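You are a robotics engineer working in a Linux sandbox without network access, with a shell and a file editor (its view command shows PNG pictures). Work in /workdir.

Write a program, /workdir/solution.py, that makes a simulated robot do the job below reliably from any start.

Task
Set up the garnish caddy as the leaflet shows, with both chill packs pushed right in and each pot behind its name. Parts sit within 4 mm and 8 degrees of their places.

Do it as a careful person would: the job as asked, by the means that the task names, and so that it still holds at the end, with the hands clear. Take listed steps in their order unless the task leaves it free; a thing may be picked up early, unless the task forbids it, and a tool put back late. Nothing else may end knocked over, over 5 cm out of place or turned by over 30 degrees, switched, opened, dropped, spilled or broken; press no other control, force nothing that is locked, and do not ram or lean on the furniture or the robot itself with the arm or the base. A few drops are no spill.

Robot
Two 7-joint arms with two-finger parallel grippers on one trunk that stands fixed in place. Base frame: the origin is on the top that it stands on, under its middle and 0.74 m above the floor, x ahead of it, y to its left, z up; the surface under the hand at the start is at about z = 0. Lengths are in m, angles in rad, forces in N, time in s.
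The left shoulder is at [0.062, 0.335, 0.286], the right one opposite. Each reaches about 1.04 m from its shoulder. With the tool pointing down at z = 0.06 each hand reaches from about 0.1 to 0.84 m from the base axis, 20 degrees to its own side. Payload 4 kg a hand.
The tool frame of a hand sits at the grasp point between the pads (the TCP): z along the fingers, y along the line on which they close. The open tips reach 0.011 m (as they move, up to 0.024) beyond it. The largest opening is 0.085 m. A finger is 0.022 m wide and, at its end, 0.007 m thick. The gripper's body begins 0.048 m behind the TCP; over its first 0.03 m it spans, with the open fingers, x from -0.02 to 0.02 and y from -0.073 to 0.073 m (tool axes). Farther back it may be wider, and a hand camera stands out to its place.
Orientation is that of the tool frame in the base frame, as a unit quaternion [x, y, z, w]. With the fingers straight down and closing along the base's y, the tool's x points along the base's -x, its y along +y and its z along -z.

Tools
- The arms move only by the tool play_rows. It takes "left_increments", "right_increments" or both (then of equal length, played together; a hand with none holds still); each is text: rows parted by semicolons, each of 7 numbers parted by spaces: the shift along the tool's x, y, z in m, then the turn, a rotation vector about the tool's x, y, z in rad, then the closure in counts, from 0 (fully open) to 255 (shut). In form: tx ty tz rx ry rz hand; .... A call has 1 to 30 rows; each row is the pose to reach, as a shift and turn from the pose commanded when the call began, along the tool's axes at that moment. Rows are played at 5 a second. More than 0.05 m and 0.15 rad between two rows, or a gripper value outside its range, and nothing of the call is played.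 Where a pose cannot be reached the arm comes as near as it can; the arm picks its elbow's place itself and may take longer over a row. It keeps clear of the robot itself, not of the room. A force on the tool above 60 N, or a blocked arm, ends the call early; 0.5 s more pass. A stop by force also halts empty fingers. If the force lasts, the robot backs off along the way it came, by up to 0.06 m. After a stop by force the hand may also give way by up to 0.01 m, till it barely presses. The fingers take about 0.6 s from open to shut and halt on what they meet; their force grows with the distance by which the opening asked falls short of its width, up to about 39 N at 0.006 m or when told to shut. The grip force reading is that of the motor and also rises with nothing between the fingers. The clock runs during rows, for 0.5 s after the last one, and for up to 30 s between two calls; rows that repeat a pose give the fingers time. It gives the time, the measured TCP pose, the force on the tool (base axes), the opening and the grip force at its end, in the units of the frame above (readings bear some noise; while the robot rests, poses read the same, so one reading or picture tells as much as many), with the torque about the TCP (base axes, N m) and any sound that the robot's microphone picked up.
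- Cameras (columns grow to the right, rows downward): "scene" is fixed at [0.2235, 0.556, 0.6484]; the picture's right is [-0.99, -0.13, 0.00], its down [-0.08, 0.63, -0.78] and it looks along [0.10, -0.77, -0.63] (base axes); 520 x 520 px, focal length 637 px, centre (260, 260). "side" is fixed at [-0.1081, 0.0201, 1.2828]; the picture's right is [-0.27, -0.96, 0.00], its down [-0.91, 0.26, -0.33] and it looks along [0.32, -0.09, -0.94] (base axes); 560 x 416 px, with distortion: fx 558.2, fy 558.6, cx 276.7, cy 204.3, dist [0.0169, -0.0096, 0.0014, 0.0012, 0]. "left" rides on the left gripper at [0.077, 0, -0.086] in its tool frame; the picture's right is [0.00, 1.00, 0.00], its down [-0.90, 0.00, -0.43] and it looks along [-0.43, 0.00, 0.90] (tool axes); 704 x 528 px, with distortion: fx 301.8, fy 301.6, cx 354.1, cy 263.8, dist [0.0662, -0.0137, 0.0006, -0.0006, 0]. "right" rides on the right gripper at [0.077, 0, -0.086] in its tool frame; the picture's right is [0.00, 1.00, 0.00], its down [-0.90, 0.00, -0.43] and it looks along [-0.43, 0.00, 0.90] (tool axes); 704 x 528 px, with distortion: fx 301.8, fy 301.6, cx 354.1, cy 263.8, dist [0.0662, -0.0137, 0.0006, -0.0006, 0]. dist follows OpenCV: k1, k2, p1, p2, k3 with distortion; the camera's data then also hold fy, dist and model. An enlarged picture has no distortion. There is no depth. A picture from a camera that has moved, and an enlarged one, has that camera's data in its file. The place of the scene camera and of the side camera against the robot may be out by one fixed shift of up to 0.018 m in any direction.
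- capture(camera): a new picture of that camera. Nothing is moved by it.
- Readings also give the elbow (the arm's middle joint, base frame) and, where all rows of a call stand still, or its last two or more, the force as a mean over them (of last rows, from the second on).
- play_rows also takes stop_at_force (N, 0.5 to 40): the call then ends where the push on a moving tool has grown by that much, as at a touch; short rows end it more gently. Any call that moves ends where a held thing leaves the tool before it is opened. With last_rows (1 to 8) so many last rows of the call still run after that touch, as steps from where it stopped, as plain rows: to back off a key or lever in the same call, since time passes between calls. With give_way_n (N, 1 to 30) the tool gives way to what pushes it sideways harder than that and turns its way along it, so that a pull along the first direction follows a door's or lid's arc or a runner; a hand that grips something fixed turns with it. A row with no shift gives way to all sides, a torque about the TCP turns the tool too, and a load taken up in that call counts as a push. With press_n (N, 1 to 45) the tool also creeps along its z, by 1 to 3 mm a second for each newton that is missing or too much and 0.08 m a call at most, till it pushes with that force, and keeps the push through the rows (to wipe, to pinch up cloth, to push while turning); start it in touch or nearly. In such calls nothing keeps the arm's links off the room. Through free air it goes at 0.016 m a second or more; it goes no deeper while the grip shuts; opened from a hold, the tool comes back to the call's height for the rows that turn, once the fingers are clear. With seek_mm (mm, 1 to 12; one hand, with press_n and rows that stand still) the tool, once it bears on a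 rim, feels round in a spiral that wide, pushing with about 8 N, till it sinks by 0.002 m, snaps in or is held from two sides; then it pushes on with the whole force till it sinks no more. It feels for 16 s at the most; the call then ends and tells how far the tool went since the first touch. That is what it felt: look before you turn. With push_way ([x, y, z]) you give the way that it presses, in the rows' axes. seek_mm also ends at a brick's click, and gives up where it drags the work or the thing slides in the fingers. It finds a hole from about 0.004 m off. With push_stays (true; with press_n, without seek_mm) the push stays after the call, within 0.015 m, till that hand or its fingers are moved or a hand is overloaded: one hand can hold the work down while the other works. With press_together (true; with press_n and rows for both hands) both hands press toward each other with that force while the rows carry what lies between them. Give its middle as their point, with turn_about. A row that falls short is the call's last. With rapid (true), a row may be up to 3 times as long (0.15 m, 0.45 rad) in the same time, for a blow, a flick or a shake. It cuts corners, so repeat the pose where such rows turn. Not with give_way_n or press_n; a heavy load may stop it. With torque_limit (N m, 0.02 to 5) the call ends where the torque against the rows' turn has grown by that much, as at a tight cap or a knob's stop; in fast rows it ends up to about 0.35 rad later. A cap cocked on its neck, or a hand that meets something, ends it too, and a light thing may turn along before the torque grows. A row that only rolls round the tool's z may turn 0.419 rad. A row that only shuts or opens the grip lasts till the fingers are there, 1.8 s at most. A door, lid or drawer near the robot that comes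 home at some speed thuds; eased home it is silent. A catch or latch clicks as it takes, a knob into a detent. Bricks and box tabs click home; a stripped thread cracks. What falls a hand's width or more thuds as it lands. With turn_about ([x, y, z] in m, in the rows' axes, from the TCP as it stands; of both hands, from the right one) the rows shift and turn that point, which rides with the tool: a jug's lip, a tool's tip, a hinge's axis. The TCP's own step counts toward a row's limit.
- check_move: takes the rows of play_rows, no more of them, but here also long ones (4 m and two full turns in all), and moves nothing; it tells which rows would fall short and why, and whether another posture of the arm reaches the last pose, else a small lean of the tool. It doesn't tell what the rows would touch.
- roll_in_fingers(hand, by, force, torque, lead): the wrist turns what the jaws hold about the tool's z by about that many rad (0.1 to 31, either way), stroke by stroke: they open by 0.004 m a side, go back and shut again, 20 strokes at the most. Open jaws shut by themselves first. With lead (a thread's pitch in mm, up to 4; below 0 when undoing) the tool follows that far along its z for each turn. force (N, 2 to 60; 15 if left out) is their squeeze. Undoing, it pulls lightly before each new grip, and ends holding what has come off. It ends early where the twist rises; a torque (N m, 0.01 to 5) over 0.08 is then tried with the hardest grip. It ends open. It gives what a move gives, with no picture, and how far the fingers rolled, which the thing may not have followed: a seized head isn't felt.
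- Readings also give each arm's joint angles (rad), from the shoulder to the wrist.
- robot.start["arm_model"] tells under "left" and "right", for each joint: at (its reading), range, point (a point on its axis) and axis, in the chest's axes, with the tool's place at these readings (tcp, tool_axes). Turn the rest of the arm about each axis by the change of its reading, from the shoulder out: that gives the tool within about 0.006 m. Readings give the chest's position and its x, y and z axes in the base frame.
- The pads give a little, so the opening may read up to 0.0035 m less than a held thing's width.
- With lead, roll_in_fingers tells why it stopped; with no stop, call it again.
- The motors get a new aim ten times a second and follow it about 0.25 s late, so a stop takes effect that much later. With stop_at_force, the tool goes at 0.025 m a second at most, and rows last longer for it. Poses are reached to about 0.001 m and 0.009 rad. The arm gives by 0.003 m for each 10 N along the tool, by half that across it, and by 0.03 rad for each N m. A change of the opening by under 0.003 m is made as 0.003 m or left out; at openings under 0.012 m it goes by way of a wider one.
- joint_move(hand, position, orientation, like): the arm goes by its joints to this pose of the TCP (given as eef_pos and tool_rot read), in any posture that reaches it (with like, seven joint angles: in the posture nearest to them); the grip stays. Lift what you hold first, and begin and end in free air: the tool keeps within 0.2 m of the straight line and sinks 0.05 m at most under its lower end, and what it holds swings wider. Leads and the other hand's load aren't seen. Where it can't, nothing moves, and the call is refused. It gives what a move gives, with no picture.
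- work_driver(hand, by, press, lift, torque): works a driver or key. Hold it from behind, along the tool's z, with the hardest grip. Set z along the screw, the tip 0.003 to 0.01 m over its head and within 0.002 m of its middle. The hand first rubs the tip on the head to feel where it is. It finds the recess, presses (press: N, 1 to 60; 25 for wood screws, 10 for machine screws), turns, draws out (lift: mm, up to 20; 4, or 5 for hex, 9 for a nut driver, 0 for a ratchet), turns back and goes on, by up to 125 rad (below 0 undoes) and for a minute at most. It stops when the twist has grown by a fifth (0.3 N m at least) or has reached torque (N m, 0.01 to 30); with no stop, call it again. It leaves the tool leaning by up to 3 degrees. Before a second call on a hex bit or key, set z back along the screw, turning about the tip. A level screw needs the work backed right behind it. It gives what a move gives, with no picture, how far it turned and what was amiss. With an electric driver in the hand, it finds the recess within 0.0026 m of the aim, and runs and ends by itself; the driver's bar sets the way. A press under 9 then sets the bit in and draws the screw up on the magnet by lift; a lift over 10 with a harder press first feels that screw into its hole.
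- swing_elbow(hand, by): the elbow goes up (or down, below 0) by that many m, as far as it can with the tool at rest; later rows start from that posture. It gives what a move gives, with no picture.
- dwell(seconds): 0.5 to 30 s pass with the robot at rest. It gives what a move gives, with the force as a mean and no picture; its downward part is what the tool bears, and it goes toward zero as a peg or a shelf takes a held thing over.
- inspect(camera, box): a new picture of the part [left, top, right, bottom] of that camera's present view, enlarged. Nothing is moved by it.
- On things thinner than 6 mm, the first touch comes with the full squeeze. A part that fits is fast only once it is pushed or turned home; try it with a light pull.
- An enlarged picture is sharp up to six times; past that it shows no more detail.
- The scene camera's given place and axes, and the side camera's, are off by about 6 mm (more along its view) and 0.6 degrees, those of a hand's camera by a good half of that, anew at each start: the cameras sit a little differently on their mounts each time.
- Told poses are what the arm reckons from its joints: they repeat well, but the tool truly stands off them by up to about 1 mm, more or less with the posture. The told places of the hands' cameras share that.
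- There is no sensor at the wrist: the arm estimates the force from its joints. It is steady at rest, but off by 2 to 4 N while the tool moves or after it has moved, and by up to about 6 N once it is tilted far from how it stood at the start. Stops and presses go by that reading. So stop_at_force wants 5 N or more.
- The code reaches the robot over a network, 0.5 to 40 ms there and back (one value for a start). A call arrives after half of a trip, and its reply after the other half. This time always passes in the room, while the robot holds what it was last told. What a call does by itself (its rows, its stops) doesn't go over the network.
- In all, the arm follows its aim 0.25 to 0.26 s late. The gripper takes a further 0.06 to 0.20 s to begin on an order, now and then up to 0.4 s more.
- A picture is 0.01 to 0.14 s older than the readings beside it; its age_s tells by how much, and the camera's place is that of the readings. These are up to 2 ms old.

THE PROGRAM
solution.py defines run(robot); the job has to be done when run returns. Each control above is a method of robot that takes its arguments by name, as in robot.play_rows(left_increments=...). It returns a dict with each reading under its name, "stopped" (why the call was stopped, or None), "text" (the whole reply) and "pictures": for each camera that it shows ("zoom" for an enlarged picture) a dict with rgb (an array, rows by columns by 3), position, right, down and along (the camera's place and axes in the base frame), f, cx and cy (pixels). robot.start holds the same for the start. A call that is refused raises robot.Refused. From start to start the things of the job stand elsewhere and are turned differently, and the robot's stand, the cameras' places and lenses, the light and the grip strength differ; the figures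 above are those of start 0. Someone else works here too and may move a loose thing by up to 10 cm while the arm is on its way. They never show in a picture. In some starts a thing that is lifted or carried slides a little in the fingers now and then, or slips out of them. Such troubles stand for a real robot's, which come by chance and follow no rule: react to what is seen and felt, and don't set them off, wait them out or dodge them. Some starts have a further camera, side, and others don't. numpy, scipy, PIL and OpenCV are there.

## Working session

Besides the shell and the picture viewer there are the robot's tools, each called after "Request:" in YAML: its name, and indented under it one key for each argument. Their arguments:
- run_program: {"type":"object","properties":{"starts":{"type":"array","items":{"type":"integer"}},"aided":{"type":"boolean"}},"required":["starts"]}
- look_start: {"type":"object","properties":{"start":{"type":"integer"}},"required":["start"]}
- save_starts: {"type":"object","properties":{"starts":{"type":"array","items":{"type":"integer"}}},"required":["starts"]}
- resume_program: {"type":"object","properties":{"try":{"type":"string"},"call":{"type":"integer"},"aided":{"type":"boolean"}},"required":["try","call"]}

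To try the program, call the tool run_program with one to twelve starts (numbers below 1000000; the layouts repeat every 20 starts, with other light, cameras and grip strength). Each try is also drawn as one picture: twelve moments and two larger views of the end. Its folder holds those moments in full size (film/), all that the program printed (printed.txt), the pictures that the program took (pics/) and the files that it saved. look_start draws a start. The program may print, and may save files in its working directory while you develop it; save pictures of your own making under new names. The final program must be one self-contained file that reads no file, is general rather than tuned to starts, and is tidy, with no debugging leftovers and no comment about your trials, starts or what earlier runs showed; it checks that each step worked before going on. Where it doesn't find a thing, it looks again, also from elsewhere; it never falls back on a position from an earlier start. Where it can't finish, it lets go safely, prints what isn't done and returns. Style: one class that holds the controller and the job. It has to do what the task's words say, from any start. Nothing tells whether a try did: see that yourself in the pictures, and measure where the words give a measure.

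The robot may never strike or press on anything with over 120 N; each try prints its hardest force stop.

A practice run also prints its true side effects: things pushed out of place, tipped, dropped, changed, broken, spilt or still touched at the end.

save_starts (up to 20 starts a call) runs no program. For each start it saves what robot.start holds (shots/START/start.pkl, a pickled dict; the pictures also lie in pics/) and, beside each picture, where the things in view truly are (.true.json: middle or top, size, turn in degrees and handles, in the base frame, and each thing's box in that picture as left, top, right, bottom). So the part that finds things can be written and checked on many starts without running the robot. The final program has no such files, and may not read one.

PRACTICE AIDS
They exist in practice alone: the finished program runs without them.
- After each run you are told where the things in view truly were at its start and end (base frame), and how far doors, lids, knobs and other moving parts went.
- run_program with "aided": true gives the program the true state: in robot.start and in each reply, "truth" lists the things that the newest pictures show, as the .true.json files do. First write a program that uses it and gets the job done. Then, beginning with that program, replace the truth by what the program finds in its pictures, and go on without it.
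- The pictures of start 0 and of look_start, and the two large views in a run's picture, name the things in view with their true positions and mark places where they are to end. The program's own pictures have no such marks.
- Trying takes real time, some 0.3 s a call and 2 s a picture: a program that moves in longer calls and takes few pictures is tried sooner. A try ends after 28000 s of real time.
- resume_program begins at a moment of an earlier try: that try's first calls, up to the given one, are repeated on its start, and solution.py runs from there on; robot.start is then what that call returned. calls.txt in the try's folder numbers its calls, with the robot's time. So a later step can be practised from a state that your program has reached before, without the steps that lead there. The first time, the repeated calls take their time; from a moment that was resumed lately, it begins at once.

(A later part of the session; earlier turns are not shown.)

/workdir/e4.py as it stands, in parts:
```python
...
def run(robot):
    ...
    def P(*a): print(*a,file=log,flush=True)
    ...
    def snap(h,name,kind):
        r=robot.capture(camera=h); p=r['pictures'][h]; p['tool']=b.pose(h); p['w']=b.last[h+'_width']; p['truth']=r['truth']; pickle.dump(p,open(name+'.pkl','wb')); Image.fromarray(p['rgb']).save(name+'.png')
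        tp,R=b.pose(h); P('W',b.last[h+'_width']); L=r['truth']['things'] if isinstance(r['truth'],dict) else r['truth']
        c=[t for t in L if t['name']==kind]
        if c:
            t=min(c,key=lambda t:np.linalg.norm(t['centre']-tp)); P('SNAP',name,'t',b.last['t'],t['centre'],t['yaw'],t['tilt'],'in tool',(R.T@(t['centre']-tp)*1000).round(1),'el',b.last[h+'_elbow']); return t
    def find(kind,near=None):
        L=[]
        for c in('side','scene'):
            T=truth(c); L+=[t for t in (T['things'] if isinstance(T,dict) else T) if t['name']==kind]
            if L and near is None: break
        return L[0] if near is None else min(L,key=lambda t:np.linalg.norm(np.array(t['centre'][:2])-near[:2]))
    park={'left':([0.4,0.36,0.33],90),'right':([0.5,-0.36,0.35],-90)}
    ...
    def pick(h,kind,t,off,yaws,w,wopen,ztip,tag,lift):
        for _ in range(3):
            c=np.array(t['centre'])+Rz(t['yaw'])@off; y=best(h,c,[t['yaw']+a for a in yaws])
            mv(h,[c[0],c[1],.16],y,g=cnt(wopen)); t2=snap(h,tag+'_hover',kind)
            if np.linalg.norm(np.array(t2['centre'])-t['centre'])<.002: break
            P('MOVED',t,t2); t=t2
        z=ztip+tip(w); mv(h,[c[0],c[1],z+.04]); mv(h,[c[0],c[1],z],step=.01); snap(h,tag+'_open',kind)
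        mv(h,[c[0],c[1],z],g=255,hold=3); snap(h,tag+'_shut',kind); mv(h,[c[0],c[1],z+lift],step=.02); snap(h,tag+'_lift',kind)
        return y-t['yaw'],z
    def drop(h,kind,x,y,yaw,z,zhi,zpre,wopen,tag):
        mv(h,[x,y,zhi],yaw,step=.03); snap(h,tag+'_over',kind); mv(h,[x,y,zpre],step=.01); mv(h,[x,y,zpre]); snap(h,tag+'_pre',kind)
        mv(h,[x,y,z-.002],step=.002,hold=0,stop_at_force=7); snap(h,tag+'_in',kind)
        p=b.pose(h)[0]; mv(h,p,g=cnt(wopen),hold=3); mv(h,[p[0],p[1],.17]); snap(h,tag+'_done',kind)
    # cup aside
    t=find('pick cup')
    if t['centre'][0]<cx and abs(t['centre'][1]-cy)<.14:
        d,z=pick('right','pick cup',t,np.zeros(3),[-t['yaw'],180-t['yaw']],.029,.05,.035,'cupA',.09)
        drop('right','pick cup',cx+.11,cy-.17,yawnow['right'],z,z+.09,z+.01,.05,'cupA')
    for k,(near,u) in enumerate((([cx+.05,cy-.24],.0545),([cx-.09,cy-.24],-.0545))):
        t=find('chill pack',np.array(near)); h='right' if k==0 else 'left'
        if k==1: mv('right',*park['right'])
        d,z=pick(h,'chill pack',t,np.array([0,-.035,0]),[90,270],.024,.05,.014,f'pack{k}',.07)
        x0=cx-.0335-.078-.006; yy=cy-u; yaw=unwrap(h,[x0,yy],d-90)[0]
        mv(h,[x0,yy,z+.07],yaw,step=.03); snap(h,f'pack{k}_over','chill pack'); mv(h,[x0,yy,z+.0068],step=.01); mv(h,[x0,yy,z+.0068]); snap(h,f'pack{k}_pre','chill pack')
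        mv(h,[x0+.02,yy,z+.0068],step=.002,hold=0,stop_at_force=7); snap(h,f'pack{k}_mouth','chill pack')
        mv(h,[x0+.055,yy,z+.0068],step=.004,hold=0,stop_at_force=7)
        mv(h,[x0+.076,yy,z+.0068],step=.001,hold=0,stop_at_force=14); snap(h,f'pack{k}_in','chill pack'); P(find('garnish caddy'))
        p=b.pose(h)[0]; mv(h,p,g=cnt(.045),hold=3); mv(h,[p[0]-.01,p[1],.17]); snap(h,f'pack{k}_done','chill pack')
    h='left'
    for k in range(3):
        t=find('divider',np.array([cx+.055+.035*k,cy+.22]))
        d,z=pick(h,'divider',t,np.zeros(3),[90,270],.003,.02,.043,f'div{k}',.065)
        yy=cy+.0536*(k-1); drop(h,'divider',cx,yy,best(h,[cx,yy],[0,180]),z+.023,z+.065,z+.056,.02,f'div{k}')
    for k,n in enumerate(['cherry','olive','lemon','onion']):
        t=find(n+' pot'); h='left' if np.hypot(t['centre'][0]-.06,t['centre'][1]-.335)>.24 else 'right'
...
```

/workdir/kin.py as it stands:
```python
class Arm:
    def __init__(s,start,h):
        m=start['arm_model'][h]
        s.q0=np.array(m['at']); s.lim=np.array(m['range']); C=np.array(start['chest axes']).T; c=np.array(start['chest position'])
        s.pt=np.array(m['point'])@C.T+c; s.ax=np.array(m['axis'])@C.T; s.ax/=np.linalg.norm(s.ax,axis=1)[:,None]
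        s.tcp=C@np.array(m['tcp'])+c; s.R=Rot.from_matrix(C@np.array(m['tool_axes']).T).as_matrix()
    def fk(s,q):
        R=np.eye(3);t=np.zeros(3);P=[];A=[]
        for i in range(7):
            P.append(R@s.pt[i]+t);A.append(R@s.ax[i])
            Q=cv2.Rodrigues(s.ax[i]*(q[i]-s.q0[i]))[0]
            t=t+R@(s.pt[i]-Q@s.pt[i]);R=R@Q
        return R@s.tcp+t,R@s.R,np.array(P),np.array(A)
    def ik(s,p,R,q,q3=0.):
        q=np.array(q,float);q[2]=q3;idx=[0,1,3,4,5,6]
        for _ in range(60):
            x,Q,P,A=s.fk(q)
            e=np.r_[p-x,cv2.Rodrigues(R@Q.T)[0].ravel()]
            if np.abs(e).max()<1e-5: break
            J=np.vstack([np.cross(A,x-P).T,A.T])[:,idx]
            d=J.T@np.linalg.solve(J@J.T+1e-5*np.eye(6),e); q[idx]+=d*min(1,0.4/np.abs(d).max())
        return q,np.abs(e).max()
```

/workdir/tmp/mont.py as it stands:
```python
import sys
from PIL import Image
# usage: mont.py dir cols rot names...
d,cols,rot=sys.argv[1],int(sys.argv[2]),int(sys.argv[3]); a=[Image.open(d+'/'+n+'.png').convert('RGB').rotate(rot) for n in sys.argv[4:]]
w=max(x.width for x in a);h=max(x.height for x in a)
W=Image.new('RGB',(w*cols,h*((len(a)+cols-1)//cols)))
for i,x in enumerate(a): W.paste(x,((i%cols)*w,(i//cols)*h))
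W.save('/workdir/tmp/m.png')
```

Request:
run_program:
  starts: [1,6,8,9,12,18,21,26]
  aided: true

```text
start 1: the program crashed; ended at 7 s after 4 calls; force stops 0; side effects: none; picture: runs/009_start1/film.png
truly, at the start (base frame, m): chill pack middle [0.275, -0.282, 0.02], turned -94.0 degrees; chill pack middle [0.393, -0.284, 0.02], turned -86.0 degrees; divider middle [0.415, 0.175, 0.039], turned 0.0 degrees; divider middle [0.45, 0.175, 0.039], turned 0.0 degrees; divider middle [0.485, 0.175, 0.039], turned 0.0 degrees; cherry pot middle [0.335, 0.195, 0.037], turned -80.0 degrees; olive pot middle [0.24, 0.11, 0.037], turned -105.0 degrees; lemon pot middle [0.259, 0.196, 0.037], turned -108.0 degrees; onion pot middle [0.33, 0.117, 0.037], turned -98.0 degrees; clear hood middle [0.467, -0.035, 0.042], turned -88.0 degrees; pick cup middle [0.262, -0.126, 0.046], turned 156.0 degrees; divider block middle [0.45, 0.175, 0.022], turned -90.0 degrees; caddy leaflet middle [0.625, -0.055, 0.133], turned -90.0 degrees; garnish caddy middle [0.36, -0.068, 0.04], turned -90.0 degrees; grey prep board middle [0.355, -0.055, 0.006], turned -90.0 degrees
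truly, at the end (base frame, m): chill pack middle [0.275, -0.282, 0.02], turned -94.0 degrees; chill pack middle [0.393, -0.284, 0.02], turned -86.0 degrees; divider middle [0.415, 0.175, 0.039], turned 0.0 degrees; divider middle [0.45, 0.175, 0.039], turned 0.0 degrees; divider middle [0.485, 0.175, 0.039], turned 0.0 degrees; cherry pot middle [0.335, 0.195, 0.037], turned -80.0 degrees; olive pot middle [0.24, 0.11, 0.037], turned -105.0 degrees; lemon pot middle [0.259, 0.196, 0.037], turned -108.0 degrees; onion pot middle [0.33, 0.117, 0.037], turned -98.0 degrees; clear hood middle [0.467, -0.035, 0.042], turned -88.0 degrees; pick cup middle [0.262, -0.126, 0.046], turned 156.0 degrees; divider block middle [0.45, 0.175, 0.022], turned -90.0 degrees; caddy leaflet middle [0.625, -0.055, 0.133], turned -90.0 degrees
Traceback (most recent call last):
  File "solution.py", line 98, in run
    cad=np.array(find('garnish caddy')['centre'])+[0,.0226,0]; cx,cy=cad[:2]
                 ~~~~^^^^^^^^^^^^^^^^^
  File "solution.py", line 95, in find
    return L[0] if near is None else min(L,key=lambda t:np.linalg.norm(np.array(t['centre'][:2])-near[:2]))
           ~^^^
IndexError: list index out of range

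start 6: the program crashed; ended at 6 s after 4 calls; force stops 0; side effects: none; picture: runs/009_start6/film.png
truly, at the start (base frame, m): chill pack middle [0.275, -0.282, 0.02], turned -94.0 degrees; chill pack middle [0.393, -0.284, 0.02], turned -86.0 degrees; divider middle [0.415, 0.175, 0.039], turned 0.0 degrees; divider middle [0.45, 0.175, 0.039], turned 0.0 degrees; divider middle [0.485, 0.175, 0.039], turned 0.0 degrees; cherry pot middle [0.335, 0.195, 0.037], turned -80.0 degrees; olive pot middle [0.24, 0.11, 0.037], turned -105.0 degrees; lemon pot middle [0.243, 0.195, 0.037], turned -85.0 degrees; onion pot middle [0.33, 0.117, 0.037], turned -98.0 degrees; clear hood middle [0.467, -0.035, 0.042], turned -88.0 degrees; pick cup middle [0.298, -0.103, 0.046], turned 0.0 degrees; garnish caddy middle [0.36, -0.068, 0.04], turned -90.0 degrees; caddy leaflet middle [0.625, -0.055, 0.133], turned -90.0 degrees; grey prep board middle [0.355, -0.055, 0.006], turned -90.0 degrees; divider block middle [0.45, 0.175, 0.022], turned -90.0 degrees
truly, at the end (base frame, m): chill pack middle [0.275, -0.282, 0.02], turned -94.0 degrees; chill pack middle [0.393, -0.284, 0.02], turned -86.0 degrees; divider middle [0.415, 0.175, 0.039], turned 0.0 degrees; divider middle [0.45, 0.175, 0.039], turned 0.0 degrees; divider middle [0.485, 0.175, 0.039], turned 0.0 degrees; cherry pot middle [0.335, 0.195, 0.037], turned -80.0 degrees; olive pot middle [0.24, 0.11, 0.037], turned -105.0 degrees; lemon pot middle [0.243, 0.195, 0.037], turned -85.0 degrees; onion pot middle [0.33, 0.117, 0.037], turned -98.0 degrees; clear hood middle [0.467, -0.035, 0.042], turned -88.0 degrees; pick cup middle [0.298, -0.103, 0.046], turned 0.0 degrees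; divider block middle [0.45, 0.175, 0.022], turned -90.0 degrees; caddy leaflet middle [0.625, -0.055, 0.133], turned -90.0 degrees
Traceback (most recent call last):
  File "solution.py", line 98, in run
    cad=np.array(find('garnish caddy')['centre'])+[0,.0226,0]; cx,cy=cad[:2]
                 ~~~~^^^^^^^^^^^^^^^^^
  File "solution.py", line 95, in find
    return L[0] if near is None else min(L,key=lambda t:np.linalg.norm(np.array(t['centre'][:2])-near[:2]))
           ~^^^
IndexError: list index out of range

start 8: the program crashed; ended at 7 s after 4 calls; force stops 0; side effects: none; picture: runs/009_start8/film.png
truly, at the start (base frame, m): chill pack middle [0.275, -0.282, 0.02], turned -94.0 degrees; chill pack middle [0.393, -0.284, 0.02], turned -86.0 degrees; divider middle [0.415, 0.175, 0.039], turned 0.0 degrees; divider middle [0.45, 0.175, 0.039], turned 0.0 degrees; divider middle [0.485, 0.175, 0.039], turned 0.0 degrees; cherry pot middle [0.335, 0.195, 0.037], turned -80.0 degrees; olive pot middle [0.24, 0.11, 0.037], turned -105.0 degrees; lemon pot middle [0.256, 0.191, 0.037], turned -118.0 degrees; onion pot middle [0.33, 0.117, 0.037], turned -98.0 degrees; clear hood middle [0.468, -0.021, 0.042], turned -84.0 degrees; pick cup middle [0.225, -0.084, 0.046], turned 124.0 degrees; garnish caddy middle [0.36, -0.068, 0.04], turned -90.0 degrees; caddy leaflet middle [0.625, -0.055, 0.133], turned -90.0 degrees; grey prep board middle [0.355, -0.055, 0.006], turned -90.0 degrees; divider block middle [0.45, 0.175, 0.022], turned -90.0 degrees
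truly, at the end (base frame, m): chill pack middle [0.275, -0.282, 0.02], turned -94.0 degrees; chill pack middle [0.393, -0.284, 0.02], turned -86.0 degrees; divider middle [0.415, 0.175, 0.039], turned 0.0 degrees; divider middle [0.45, 0.175, 0.039], turned 0.0 degrees; divider middle [0.485, 0.175, 0.039], turned 0.0 degrees; cherry pot middle [0.335, 0.195, 0.037], turned -80.0 degrees; olive pot middle [0.24, 0.11, 0.037], turned -105.0 degrees; lemon pot middle [0.256, 0.191, 0.037], turned -118.0 degrees; onion pot middle [0.33, 0.117, 0.037], turned -98.0 degrees; clear hood middle [0.468, -0.021, 0.042], turned -84.0 degrees; pick cup middle [0.225, -0.084, 0.046], turned 124.0 degrees; divider block middle [0.45, 0.175, 0.022], turned -90.0 degrees; caddy leaflet middle [0.625, -0.055, 0.133], turned -90.0 degrees
Traceback (most recent call last):
  File "solution.py", line 98, in run
    cad=np.array(find('garnish caddy')['centre'])+[0,.0226,0]; cx,cy=cad[:2]
                 ~~~~^^^^^^^^^^^^^^^^^
  File "solution.py", line 95, in find
    return L[0] if near is None else min(L,key=lambda t:np.linalg.norm(np.array(t['centre'][:2])-near[:2]))
           ~^^^
IndexError: list index out of range

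start 9: the program crashed; ended at 6 s after 4 calls; force stops 0; side effects: none; picture: runs/009_start9/film.png
truly, at the start (base frame, m): chill pack middle [0.275, -0.282, 0.02], turned -94.0 degrees; chill pack middle [0.393, -0.284, 0.02], turned -86.0 degrees; divider middle [0.415, 0.175, 0.039], turned 0.0 degrees; divider middle [0.45, 0.175, 0.039], turned 0.0 degrees; divider middle [0.485, 0.175, 0.039], turned 0.0 degrees; cherry pot middle [0.335, 0.195, 0.037], turned -80.0 degrees; olive pot middle [0.24, 0.11, 0.037], turned -105.0 degrees; lemon pot middle [0.259, 0.21, 0.037], turned -68.0 degrees; onion pot middle [0.33, 0.117, 0.037], turned -98.0 degrees; clear hood middle [0.467, -0.035, 0.042], turned -88.0 degrees; pick cup middle [0.274, -0.095, 0.046], turned 84.0 degrees; divider block middle [0.45, 0.175, 0.022], turned -90.0 degrees; garnish caddy middle [0.36, -0.068, 0.04], turned -90.0 degrees; caddy leaflet middle [0.625, -0.055, 0.133], turned -90.0 degrees; grey prep board middle [0.355, -0.055, 0.006], turned -90.0 degrees
truly, at the end (base frame, m): chill pack middle [0.275, -0.282, 0.02], turned -94.0 degrees; chill pack middle [0.393, -0.284, 0.02], turned -86.0 degrees; divider middle [0.415, 0.175, 0.039], turned 0.0 degrees; divider middle [0.45, 0.175, 0.039], turned 0.0 degrees; divider middle [0.485, 0.175, 0.039], turned 0.0 degrees; cherry pot middle [0.335, 0.195, 0.037], turned -80.0 degrees; olive pot middle [0.24, 0.11, 0.037], turned -105.0 degrees; lemon pot middle [0.259, 0.21, 0.037], turned -68.0 degrees; onion pot middle [0.33, 0.117, 0.037], turned -98.0 degrees; clear hood middle [0.467, -0.035, 0.042], turned -88.0 degrees; pick cup middle [0.274, -0.095, 0.046], turned 84.0 degrees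; divider block middle [0.45, 0.175, 0.022], turned -90.0 degrees; caddy leaflet middle [0.625, -0.055, 0.133], turned -90.0 degrees
Traceback (most recent call last):
  File "solution.py", line 98, in run
    cad=np.array(find('garnish caddy')['centre'])+[0,.0226,0]; cx,cy=cad[:2]
                 ~~~~^^^^^^^^^^^^^^^^^
  File "solution.py", line 95, in find
    return L[0] if near is None else min(L,key=lambda t:np.linalg.norm(np.array(t['centre'][:2])-near[:2]))
           ~^^^
IndexError: list index out of range

start 12: the program crashed; ended at 7 s after 4 calls; force stops 0; side effects: none; picture: runs/009_start12/film.png
truly, at the start (base frame, m): chill pack middle [0.275, -0.282, 0.02], turned -94.0 degrees; chill pack middle [0.393, -0.284, 0.02], turned -86.0 degrees; divider middle [0.415, 0.175, 0.039], turned 0.0 degrees; divider middle [0.45, 0.175, 0.039], turned 0.0 degrees; divider middle [0.485, 0.175, 0.039], turned 0.0 degrees; cherry pot middle [0.335, 0.195, 0.037], turned -80.0 degrees; olive pot middle [0.24, 0.11, 0.037], turned -105.0 degrees; lemon pot middle [0.243, 0.195, 0.037], turned -85.0 degrees; onion pot middle [0.346, 0.12, 0.037], turned -50.0 degrees; clear hood middle [0.467, -0.035, 0.042], turned -88.0 degrees; pick cup middle [0.199, -0.106, 0.046], turned -66.0 degrees; divider block middle [0.45, 0.175, 0.022], turned -90.0 degrees; garnish caddy middle [0.36, -0.068, 0.04], turned -90.0 degrees; caddy leaflet middle [0.625, -0.055, 0.133], turned -90.0 degrees; grey prep board middle [0.355, -0.055, 0.006], turned -90.0 degrees
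truly, at the end (base frame, m): chill pack middle [0.275, -0.282, 0.02], turned -94.0 degrees; chill pack middle [0.393, -0.284, 0.02], turned -86.0 degrees; divider middle [0.415, 0.175, 0.039], turned 0.0 degrees; divider middle [0.45, 0.175, 0.039], turned 0.0 degrees; divider middle [0.485, 0.175, 0.039], turned 0.0 degrees; cherry pot middle [0.335, 0.195, 0.037], turned -80.0 degrees; olive pot middle [0.24, 0.11, 0.037], turned -105.0 degrees; lemon pot middle [0.243, 0.195, 0.037], turned -85.0 degrees; onion pot middle [0.346, 0.12, 0.037], turned -50.0 degrees; clear hood middle [0.467, -0.035, 0.042], turned -88.0 degrees; pick cup middle [0.199, -0.106, 0.046], turned -66.0 degrees; divider block middle [0.45, 0.175, 0.022], turned -90.0 degrees; caddy leaflet middle [0.625, -0.055, 0.133], turned -90.0 degrees
Traceback (most recent call last):
  File "solution.py", line 98, in run
    cad=np.array(find('garnish caddy')['centre'])+[0,.0226,0]; cx,cy=cad[:2]
                 ~~~~^^^^^^^^^^^^^^^^^
  File "solution.py", line 95, in find
    return L[0] if near is None else min(L,key=lambda t:np.linalg.norm(np.array(t['centre'][:2])-near[:2]))
           ~^^^
IndexError: list index out of range

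start 18: the program crashed; ended at 7 s after 4 calls; force stops 0; side effects: none; picture: runs/009_start18/film.png
truly, at the start (base frame, m): chill pack middle [0.275, -0.282, 0.02], turned -94.0 degrees; chill pack middle [0.393, -0.284, 0.02], turned -86.0 degrees; divider middle [0.415, 0.175, 0.039], turned 0.0 degrees; divider middle [0.45, 0.175, 0.039], turned 0.0 degrees; divider middle [0.485, 0.175, 0.039], turned 0.0 degrees; cherry pot middle [0.335, 0.195, 0.037], turned -80.0 degrees; olive pot middle [0.24, 0.11, 0.037], turned -105.0 degrees; lemon pot middle [0.243, 0.195, 0.037], turned -85.0 degrees; onion pot middle [0.33, 0.117, 0.037], turned -98.0 degrees; clear hood middle [0.467, -0.035, 0.042], turned -88.0 degrees; pick cup middle [0.293, -0.084, 0.046], turned -24.0 degrees; garnish caddy middle [0.36, -0.068, 0.04], turned -90.0 degrees; divider block middle [0.45, 0.175, 0.022], turned -90.0 degrees; caddy leaflet middle [0.625, -0.055, 0.133], turned -90.0 degrees; grey prep board middle [0.355, -0.055, 0.006], turned -90.0 degrees
truly, at the end (base frame, m): chill pack middle [0.275, -0.282, 0.02], turned -94.0 degrees; chill pack middle [0.393, -0.284, 0.02], turned -86.0 degrees; divider middle [0.415, 0.175, 0.039], turned 0.0 degrees; divider middle [0.45, 0.175, 0.039], turned 0.0 degrees; divider middle [0.485, 0.175, 0.039], turned 0.0 degrees; cherry pot middle [0.335, 0.195, 0.037], turned -80.0 degrees; olive pot middle [0.24, 0.11, 0.037], turned -105.0 degrees; lemon pot middle [0.243, 0.195, 0.037], turned -85.0 degrees; onion pot middle [0.33, 0.117, 0.037], turned -98.0 degrees; clear hood middle [0.467, -0.035, 0.042], turned -88.0 degrees; pick cup middle [0.293, -0.084, 0.046], turned -24.0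 degrees; divider block middle [0.45, 0.175, 0.022], turned -90.0 degrees; caddy leaflet middle [0.625, -0.055, 0.133], turned -90.0 degrees
Traceback (most recent call last):
  File "solution.py", line 98, in run
    cad=np.array(find('garnish caddy')['centre'])+[0,.0226,0]; cx,cy=cad[:2]
                 ~~~~^^^^^^^^^^^^^^^^^
  File "solution.py", line 95, in find
    return L[0] if near is None else min(L,key=lambda t:np.linalg.norm(np.array(t['centre'][:2])-near[:2]))
           ~^^^
IndexError: list index out of range

start 21: the program crashed; ended at 8 s after 4 calls; force stops 0; side effects: none; picture: runs/009_start21/film.png
truly, at the start (base frame, m): chill pack middle [0.275, -0.282, 0.02], turned -94.0 degrees; chill pack middle [0.393, -0.284, 0.02], turned -86.0 degrees; divider middle [0.415, 0.175, 0.039], turned 0.0 degrees; divider middle [0.45, 0.175, 0.039], turned 0.0 degrees; divider middle [0.485, 0.175, 0.039], turned 0.0 degrees; cherry pot middle [0.335, 0.195, 0.037], turned -80.0 degrees; olive pot middle [0.24, 0.11, 0.037], turned -105.0 degrees; lemon pot middle [0.259, 0.196, 0.037], turned -108.0 degrees; onion pot middle [0.33, 0.117, 0.037], turned -98.0 degrees; clear hood middle [0.467, -0.035, 0.042], turned -88.0 degrees; pick cup middle [0.262, -0.126, 0.046], turned 156.0 degrees; divider block middle [0.45, 0.175, 0.022], turned -90.0 degrees; caddy leaflet middle [0.625, -0.055, 0.133], turned -90.0 degrees; garnish caddy middle [0.36, -0.068, 0.04], turned -90.0 degrees; grey prep board middle [0.355, -0.055, 0.006], turned -90.0 degrees
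truly, at the end (base frame, m): chill pack middle [0.275, -0.282, 0.02], turned -94.0 degrees; chill pack middle [0.393, -0.284, 0.02], turned -86.0 degrees; divider middle [0.415, 0.175, 0.039], turned 0.0 degrees; divider middle [0.45, 0.175, 0.039], turned 0.0 degrees; divider middle [0.485, 0.175, 0.039], turned 0.0 degrees; cherry pot middle [0.335, 0.195, 0.037], turned -80.0 degrees; olive pot middle [0.24, 0.11, 0.037], turned -105.0 degrees; lemon pot middle [0.259, 0.196, 0.037], turned -108.0 degrees; onion pot middle [0.33, 0.117, 0.037], turned -98.0 degrees; clear hood middle [0.467, -0.035, 0.042], turned -88.0 degrees; pick cup middle [0.262, -0.126, 0.046], turned 156.0 degrees; divider block middle [0.45, 0.175, 0.022], turned -90.0 degrees; caddy leaflet middle [0.625, -0.055, 0.133], turned -90.0 degrees
Traceback (most recent call last):
  File "solution.py", line 98, in run
    cad=np.array(find('garnish caddy')['centre'])+[0,.0226,0]; cx,cy=cad[:2]
                 ~~~~^^^^^^^^^^^^^^^^^
  File "solution.py", line 95, in find
    return L[0] if near is None else min(L,key=lambda t:np.linalg.norm(np.array(t['centre'][:2])-near[:2]))
           ~^^^
IndexError: list index out of range

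start 26: the program crashed; ended at 7 s after 4 calls; force stops 0; side effects: none; picture: runs/009_start26/film.png
truly, at the start (base frame, m): chill pack middle [0.275, -0.282, 0.02], turned -94.0 degrees; chill pack middle [0.393, -0.284, 0.02], turned -86.0 degrees; divider middle [0.415, 0.175, 0.039], turned 0.0 degrees; divider middle [0.45, 0.175, 0.039], turned 0.0 degrees; divider middle [0.485, 0.175, 0.039], turned 0.0 degrees; cherry pot middle [0.335, 0.195, 0.037], turned -80.0 degrees; olive pot middle [0.24, 0.11, 0.037], turned -105.0 degrees; lemon pot middle [0.243, 0.195, 0.037], turned -85.0 degrees; onion pot middle [0.33, 0.117, 0.037], turned -98.0 degrees; clear hood middle [0.467, -0.035, 0.042], turned -88.0 degrees; pick cup middle [0.298, -0.103, 0.046], turned 0.0 degrees; caddy leaflet middle [0.625, -0.055, 0.133], turned -90.0 degrees; divider block middle [0.45, 0.175, 0.022], turned -90.0 degrees; garnish caddy middle [0.36, -0.068, 0.04], turned -90.0 degrees; grey prep board middle [0.355, -0.055, 0.006], turned -90.0 degrees
truly, at the end (base frame, m): chill pack middle [0.275, -0.282, 0.02], turned -94.0 degrees; chill pack middle [0.393, -0.284, 0.02], turned -86.0 degrees; divider middle [0.415, 0.175, 0.039], turned 0.0 degrees; divider middle [0.45, 0.175, 0.039], turned 0.0 degrees; divider middle [0.485, 0.175, 0.039], turned 0.0 degrees; cherry pot middle [0.335, 0.195, 0.037], turned -80.0 degrees; olive pot middle [0.24, 0.11, 0.037], turned -105.0 degrees; lemon pot middle [0.243, 0.195, 0.037], turned -85.0 degrees; onion pot middle [0.33, 0.117, 0.037], turned -98.0 degrees; clear hood middle [0.467, -0.035, 0.042], turned -88.0 degrees; pick cup middle [0.298, -0.103, 0.046], turned 0.0 degrees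; divider block middle [0.45, 0.175, 0.022], turned -90.0 degrees; caddy leaflet middle [0.625, -0.055, 0.133], turned -90.0 degrees
Traceback (most recent call last):
  File "solution.py", line 98, in run
    cad=np.array(find('garnish caddy')['centre'])+[0,.0226,0]; cx,cy=cad[:2]
                 ~~~~^^^^^^^^^^^^^^^^^
  File "solution.py", line 95, in find
    return L[0] if near is None else min(L,key=lambda t:np.linalg.norm(np.array(t['centre'][:2])-near[:2]))
           ~^^^
IndexError: list index out of range
```

```bash
cd /workdir; python3 - <<'E'
s=open('/workdir/e4.py').read()
a=s.index("    def find(kind"); b=s.index("    park=")
s=s[:a]+'''    def find(kind,near=None):
        T=robot.start['truth']; L=[t for t in (T['things'] if isinstance(T,dict) else T) if t['name']==kind]
        if kind in moved: return moved[kind]
        return L[0] if near is None else min(L,key=lambda t:np.linalg.norm(np.array(t['centre'][:2])-near[:2]))
    moved={}
'''+s[b:]
s=s.replace("if np.linalg.norm(np.array(t2['centre'])","if t2 is None or np.linalg.norm(np.array(t2['centre'])")
s=s.replace("snap(h,tag+'_done',kind)\n    # cup","moved[kind+'_']=snap(h,tag+'_done',kind)\n    # cup")
s=s.replace(".05,'cupA')\n",".05,'cupA'); moved['pick cup']=moved['pick cup_'] or t\n")
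s=s.replace("P(find('garnish caddy'))","snap(h,f'cad{k}','garnish caddy')")
open('/workdir/e4.py','w').write(s)
E
cat base.py kin.py e4.py > solution.py
```

```text
(no output)
```

Request:
run_program:
  starts: [1]
  aided: true

```text
start 1: the program ran to its end; ended at 309 s after 241 calls; force stops 0; side effects: none; picture: runs/010_start1/film.png
truly, at the start (base frame, m): chill pack middle [0.275, -0.282, 0.02], turned -94.0 degrees; chill pack middle [0.393, -0.284, 0.02], turned -86.0 degrees; divider middle [0.415, 0.175, 0.039], turned 0.0 degrees; divider middle [0.45, 0.175, 0.039], turned 0.0 degrees; divider middle [0.485, 0.175, 0.039], turned 0.0 degrees; cherry pot middle [0.335, 0.195, 0.037], turned -80.0 degrees; olive pot middle [0.24, 0.11, 0.037], turned -105.0 degrees; lemon pot middle [0.259, 0.196, 0.037], turned -108.0 degrees; onion pot middle [0.33, 0.117, 0.037], turned -98.0 degrees; clear hood middle [0.467, -0.035, 0.042], turned -88.0 degrees; pick cup middle [0.262, -0.126, 0.046], turned 156.0 degrees; divider block middle [0.45, 0.175, 0.022], turned -90.0 degrees; caddy leaflet middle [0.625, -0.055, 0.133], turned -90.0 degrees; garnish caddy middle [0.36, -0.068, 0.04], turned -90.0 degrees; grey prep board middle [0.355, -0.055, 0.006], turned -90.0 degrees
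truly, at the end (base frame, m): chill pack middle [0.348, 0.001, 0.026], turned -92.0 degrees; chill pack middle [0.344, -0.108, 0.026], turned -92.0 degrees; divider middle [0.36, -0.153, 0.062], turned 88.0 degrees; divider middle [0.361, -0.07, 0.055], turned 178.0 degrees; divider middle [0.367, 0.026, 0.066], turned 141.0 degrees; cherry pot middle [0.339, 0.171, 0.037], turned -95.0 degrees; olive pot middle [0.363, -0.024, 0.065], turned -92.0 degrees; lemon pot middle [0.357, -0.129, 0.073], turned -92.0 degrees; onion pot middle [0.258, -0.075, 0.036], turned -47.0 degrees; clear hood middle [0.363, -0.053, 0.107], turned -41.0 degrees; pick cup middle [0.356, -0.293, 0.027], turned 79.0 degrees; divider block middle [0.45, 0.175, 0.022], turned -90.0 degrees; caddy leaflet middle [0.625, -0.055, 0.133], turned -90.0 degrees
```

```bash
cd /workdir; cat > tmp/lg.sh <<'E'
grep -E "SNAP|MOVED|stop stopped|stop [^N]" $1/log.txt | sed -e 's/ el \[.*//' -e 's/^move \(left\|right\) \[[^]]*\] ->//' -e 's/: the force on the tool changed.*/ F/' -e 's/ang \[[^]]*\]//' -e 's/SNAP //' | grep -vE "_hover|_open" | cut -c1-230
E
sh tmp/lg.sh runs/010_start1 | head -44
```

```text
cupA_shut t 15.3 [0.262, -0.126, 0.046] 156.0 0 in tool [ 0.1 -0.5 12.3]
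cupA_lift t 17.6 [0.263, -0.126, 0.136] 155.0 0 in tool [-0.1 -0.4 12.4]
cupA_over t 20.5 [0.47, -0.214, 0.135] 156.0 0 in tool [-0.2 -0.2 12.3]
cupA_pre t 24.4 [0.47, -0.215, 0.056] 156.0 0 in tool [-0.1 -0.2 12.5]
 [ 0.4705 -0.2153  0.0584] err [0.5 0.1 2.1]  F [0.2, -0.9, 2.4] w 0.0291 42.1 stop stopped in row 7 (right hand) F
cupA_in t 27.2 [0.471, -0.215, 0.046] 155.0 0 in tool [ 0.5 -0.4 12.4]
cupA_done t 30.4 [0.47, -0.215, 0.046] 155.0 0 in tool [ -0.7  -0.4 123.6]
pack0_shut t 37.7 [0.394, -0.283, 0.02] -86.0 0 in tool [35.8  0.3 18.2]
pack0_lift t 39.8 [0.394, -0.285, 0.089] -86.0 0 in tool [36.1  0.4 18.2]
pack0_over t 42.7 [0.278, -0.101, 0.09] -90.0 1 in tool [36.5  0.6 18.4]
pack0_pre t 46.5 [0.279, -0.099, 0.027] -91.0 0 in tool [35.5 -0.3 18.1]
pack0_mouth t 49.4 [0.298, -0.1, 0.026] -90.0 0 in tool [35.9 -0.3 18.4]
pack0_in t 57.1 [0.349, -0.101, 0.026] -89.0 0 in tool [36.3  0.4 18.2]
cad0 t 57.1 [0.362, -0.068, 0.04] -89.0 0 in tool [ 49.8 -32.3   3.9]
pack0_done t 61.3 [0.349, -0.1, 0.026] -89.0 0 in tool [ 44.7  -1.1 144. ]
pack1_shut t 74.9 [0.275, -0.282, 0.02] -94.0 0 in tool [34.8 -0.6 17.7]
pack1_lift t 77.0 [0.275, -0.281, 0.09] -94.0 0 in tool [34.9 -0.  17.5]
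pack1_over t 80.3 [0.276, 0.009, 0.089] -89.0 0 in tool [34.6 -0.2 18.1]
pack1_pre t 84.0 [0.278, 0.009, 0.027] -90.0 0 in tool [35.4 -0.4 17.3]
pack1_mouth t 87.0 [0.297, 0.01, 0.027] -89.0 0 in tool [34.5 -0.5 17.9]
pack1_in t 94.5 [0.35, 0.009, 0.026] -90.0 0 in tool [34.9 -0.3 18.1]
cad1 t 94.5 [0.364, -0.068, 0.04] -90.0 0 in tool [49.5 76.5  3.6]
pack1_done t 98.5 [0.35, 0.009, 0.026] -90.0 0 in tool [ 45.1  -0.4 144.4]
div0_shut t 107.4 [0.416, 0.175, 0.039] 0.0 0 in tool [ 1.3 -0.7 27.8]
div0_lift t 109.4 [0.416, 0.174, 0.104] 0.0 0 in tool [ 1.  -0.5 27.6]
div0_over t 113.2 [0.362, -0.099, 0.104] 90.0 0 in tool [ 1.1 -0.5 27.7]
div0_pre t 115.7 [0.361, -0.099, 0.095] 90.0 0 in tool [ 1.1  0.2 27.9]
 [ 0.3604 -0.0991  0.112 ] err [ 0.4 -0.1 24.2]  F [0.1, -1.2, 1.3] w 0.0029 36.8 stop stopped in row 8 (left hand) F
div0_in t 118.2 [0.362, -0.099, 0.084] 90.0 0 in tool [ 1.5 -0.3 28. ]
div0_done t 121.2 [0.365, -0.099, 0.072] 90.0 25 in tool [ 4.7  0.3 98. ]
div1_shut t 130.2 [0.45, 0.175, 0.039] 0.0 0 in tool [-0.2  0.1 27.6]
div1_lift t 132.1 [0.45, 0.176, 0.105] 0.0 0 in tool [-0.5 -0.2 27.1]
div1_over t 135.9 [0.36, -0.045, 0.105] 90.0 0 in tool [ 0.5 -0.6 27.1]
div1_pre t 138.5 [0.36, -0.045, 0.095] 90.0 0 in tool [-0.1 -0.4 27.8]
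 [ 0.3603 -0.0454  0.1112] err [ 0.3  0.  23.4]  F [0.5, -1.0, 1.3] w 0.0029 36.8 stop stopped in row 9 (left hand) F
div1_in t 141.1 [0.36, -0.045, 0.084] 90.0 0 in tool [-0.2 -0.5 27.2]
div1_done t 144.0 [0.366, -0.045, 0.072] 90.0 25 in tool [ 6.3  0.1 97.6]
div2_shut t 152.8 [0.485, 0.176, 0.039] 0.0 0 in tool [-1.4  0.1 28.6]
div2_lift t 154.8 [0.486, 0.177, 0.102] 0.0 0 in tool [-1.5 -0.7 28.6]
div2_over t 158.7 [0.36, 0.008, 0.099] 90.0 0 in tool [-0.4 -0.1 32.1]
div2_pre t 161.2 [0.36, 0.008, 0.09] 90.0 0 in tool [-0.2  0.2 32. ]
 [0.3599 0.0086 0.116 ] err [-0.1  0.4 28.2]  F [-0.1, -1.1, 1.9] w 0.0029 36.3 stop stopped in row 7 (left hand) F
div2_in t 163.5 [0.36, 0.009, 0.084] 90.0 0 in tool [ 0.2 -0.3 32. ]
div2_done t 166.6 [0.365, 0.009, 0.072] 90.0 25 in tool [ 4.9 -0.8 98.2]
```

```bash
cd /workdir; sh tmp/lg.sh runs/010_start1 | tail -n +45 | cut -c1-170; grep -A1 TEXT runs/010_start1/log.txt | grep TEXT | grep -v "changed by as much" | cut -c1-300; python3 tmp/mont.py runs/008_start0 3 0 pack0_pre div1_shut div1_pre olive_pre cup_pre hood_pre
```

```text
cherry_shut t 174.3 [0.335, 0.195, 0.037] -80.0 0 in tool [-0.   0.2 29.2]
cherry_lift t 176.5 [0.335, 0.195, 0.122] -80.0 0 in tool [-0. -0. 29.]
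 [0.3426 0.1494 0.1504] err [-17.4 114.4  -0.6]  F [0.9, -1.1, 0.2] w 0.0032 3.1 stop stopped in row 5 (left hand): the held thing left the tool; the commanded pose is no
cherry_over t 178.1 [0.339, 0.171, 0.037] -95.0 0 in tool [-10.2 -18.9 113.5]
cherry_pre t 182.9 [0.339, 0.171, 0.037] -95.0 0 in tool [-135.9   21.6  104.4]
cherry_in t 188.8 [0.339, 0.171, 0.037] -95.0 0 in tool [-136.7   20.7   53.7]
cherry_done t 191.8 [0.339, 0.171, 0.037] -95.0 0 in tool [-136.9   20.6  132.3]
olive_shut t 199.6 [0.241, 0.109, 0.037] -105.0 0 in tool [ 0.4 -0.7 29.7]
olive_lift t 201.8 [0.24, 0.11, 0.122] -105.0 0 in tool [ 0.4 -0.5 29.3]
olive_over t 204.2 [0.361, -0.018, 0.121] -90.0 0 in tool [-0.1 -0.7 29.5]
olive_pre t 206.8 [0.36, -0.019, 0.111] -90.0 0 in tool [ 0.1 -0.5 29.5]
 [ 0.3616 -0.019   0.0943] err [ 1.6 -0.4  2.3]  F [1.4, -1.4, 1.8] w 0.048 40.6 stop stopped in row 25 (left hand) F
olive_in t 213.0 [0.362, -0.019, 0.065] -90.0 0 in tool [ 0.  -0.4 29.3]
olive_done t 215.9 [0.362, -0.019, 0.065] -90.0 0 in tool [ -0.4  -1.3 105.3]
lemon_shut t 224.0 [0.26, 0.196, 0.037] -108.0 0 in tool [-0.1 -0.6 29.2]
lemon_lift t 226.2 [0.259, 0.196, 0.122] -108.0 0 in tool [-0.4 -0.  29. ]
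lemon_over t 229.4 [0.362, -0.067, 0.123] -90.0 15 in tool [-4.9 -1.  28.2]
lemon_pre t 232.1 [0.36, -0.067, 0.113] -90.0 16 in tool [-5.1  0.1 28.3]
 [ 0.3605 -0.0731  0.1261] err [ 0.5 -0.9 34.1]  F [0.7, -0.9, -0.2] w 0.048 42.0 stop stopped in row 11 (left hand) F
lemon_in t 235.2 [0.361, -0.068, 0.098] -90.0 16 in tool [-5.1 -0.5 28.1]
lemon_done t 238.2 [0.362, -0.064, 0.096] -91.0 0 in tool [-9.6 -1.9 74.2]
onion_shut t 246.0 [0.33, 0.117, 0.037] -98.0 0 in tool [ 0.2  0.1 29. ]
onion_lift t 248.3 [0.33, 0.116, 0.122] -98.0 0 in tool [ 0.8 -0.6 29.2]
onion_over t 251.2 [0.363, -0.112, 0.132] -90.0 36 in tool [-10.   -0.4  24.1]
onion_pre t 254.0 [0.363, -0.114, 0.129] -90.0 52 in tool [-13.2  -0.8  15.8]
 [ 0.3588 -0.1331  0.1318] err [-1.2 -7.3 39.8]  F [1.3, -1.0, 0.4] w 0.048 41.3 stop stopped in row 11 (left hand) F
onion_in t 257.0 [0.36, -0.12, 0.132] -91.0 76 in tool [-13.1  -1.1  -0.4]
onion_done t 259.7 [0.361, -0.073, 0.1] -90.0 43 in tool [-60.2  -1.4  70.6]
cup_shut t 271.3 [0.47, -0.216, 0.046] 155.0 0 in tool [-1.3  0.  19.6]
cup_lift t 273.5 [0.47, -0.216, 0.136] 155.0 0 in tool [-0.7 -0.4 18.9]
cup_over t 275.5 [0.36, -0.186, 0.136] 165.0 0 in tool [-0.9  0.4 19.5]
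cup_pre t 279.2 [0.36, -0.186, 0.076] 165.0 0 in tool [-1.1 -0.4 18.9]
 [ 0.36   -0.1847  0.0893] err [ 0.   0.7 20. ]  F [0.6, 0.5, 2.2] w 0.0296 41.5 stop stopped in row 6 (right hand) F
cup_in t 281.3 [0.36, -0.186, 0.07] 165.0 0 in tool [-1.4  0.  19.3]
cup_done t 284.5 [0.356, -0.293, 0.027] 79.0 90 in tool [-107.3   -4.8  143.6]
hood_shut t 293.1 [0.467, -0.035, 0.042] -88.0 0 in tool [-0.1  0.1 35.8]
hood_lift t 295.3 [0.467, -0.035, 0.131] -88.0 0 in tool [-0.4 -0.3 36.5]
hood_over t 297.3 [0.368, -0.043, 0.135] -79.0 11 in tool [ 3.6  0.1 36.8]
hood_pre t 300.1 [0.366, -0.045, 0.12] -57.0 12 in tool [ 7.6 -0.4 36.7]
 [ 0.3596 -0.0455  0.1542] err [-0.4 -0.1 28.4]  F [1.5, 2.3, -0.1] w 0.0221 41.7 stop stopped in row 5 (right hand) F
hood_in t 302.0 [0.368, -0.045, 0.118] -57.0 12 in tool [ 8.5 -0.6 36.2]
hood_done t 304.8 [0.363, -0.053, 0.107] -41.0 22 in tool [ 3.5  8.1 63.4]
   TEXT ['heard: thud', 'stopped in row 5 (left hand): the held thing left the tool; the commanded pose is now the measured one']
```

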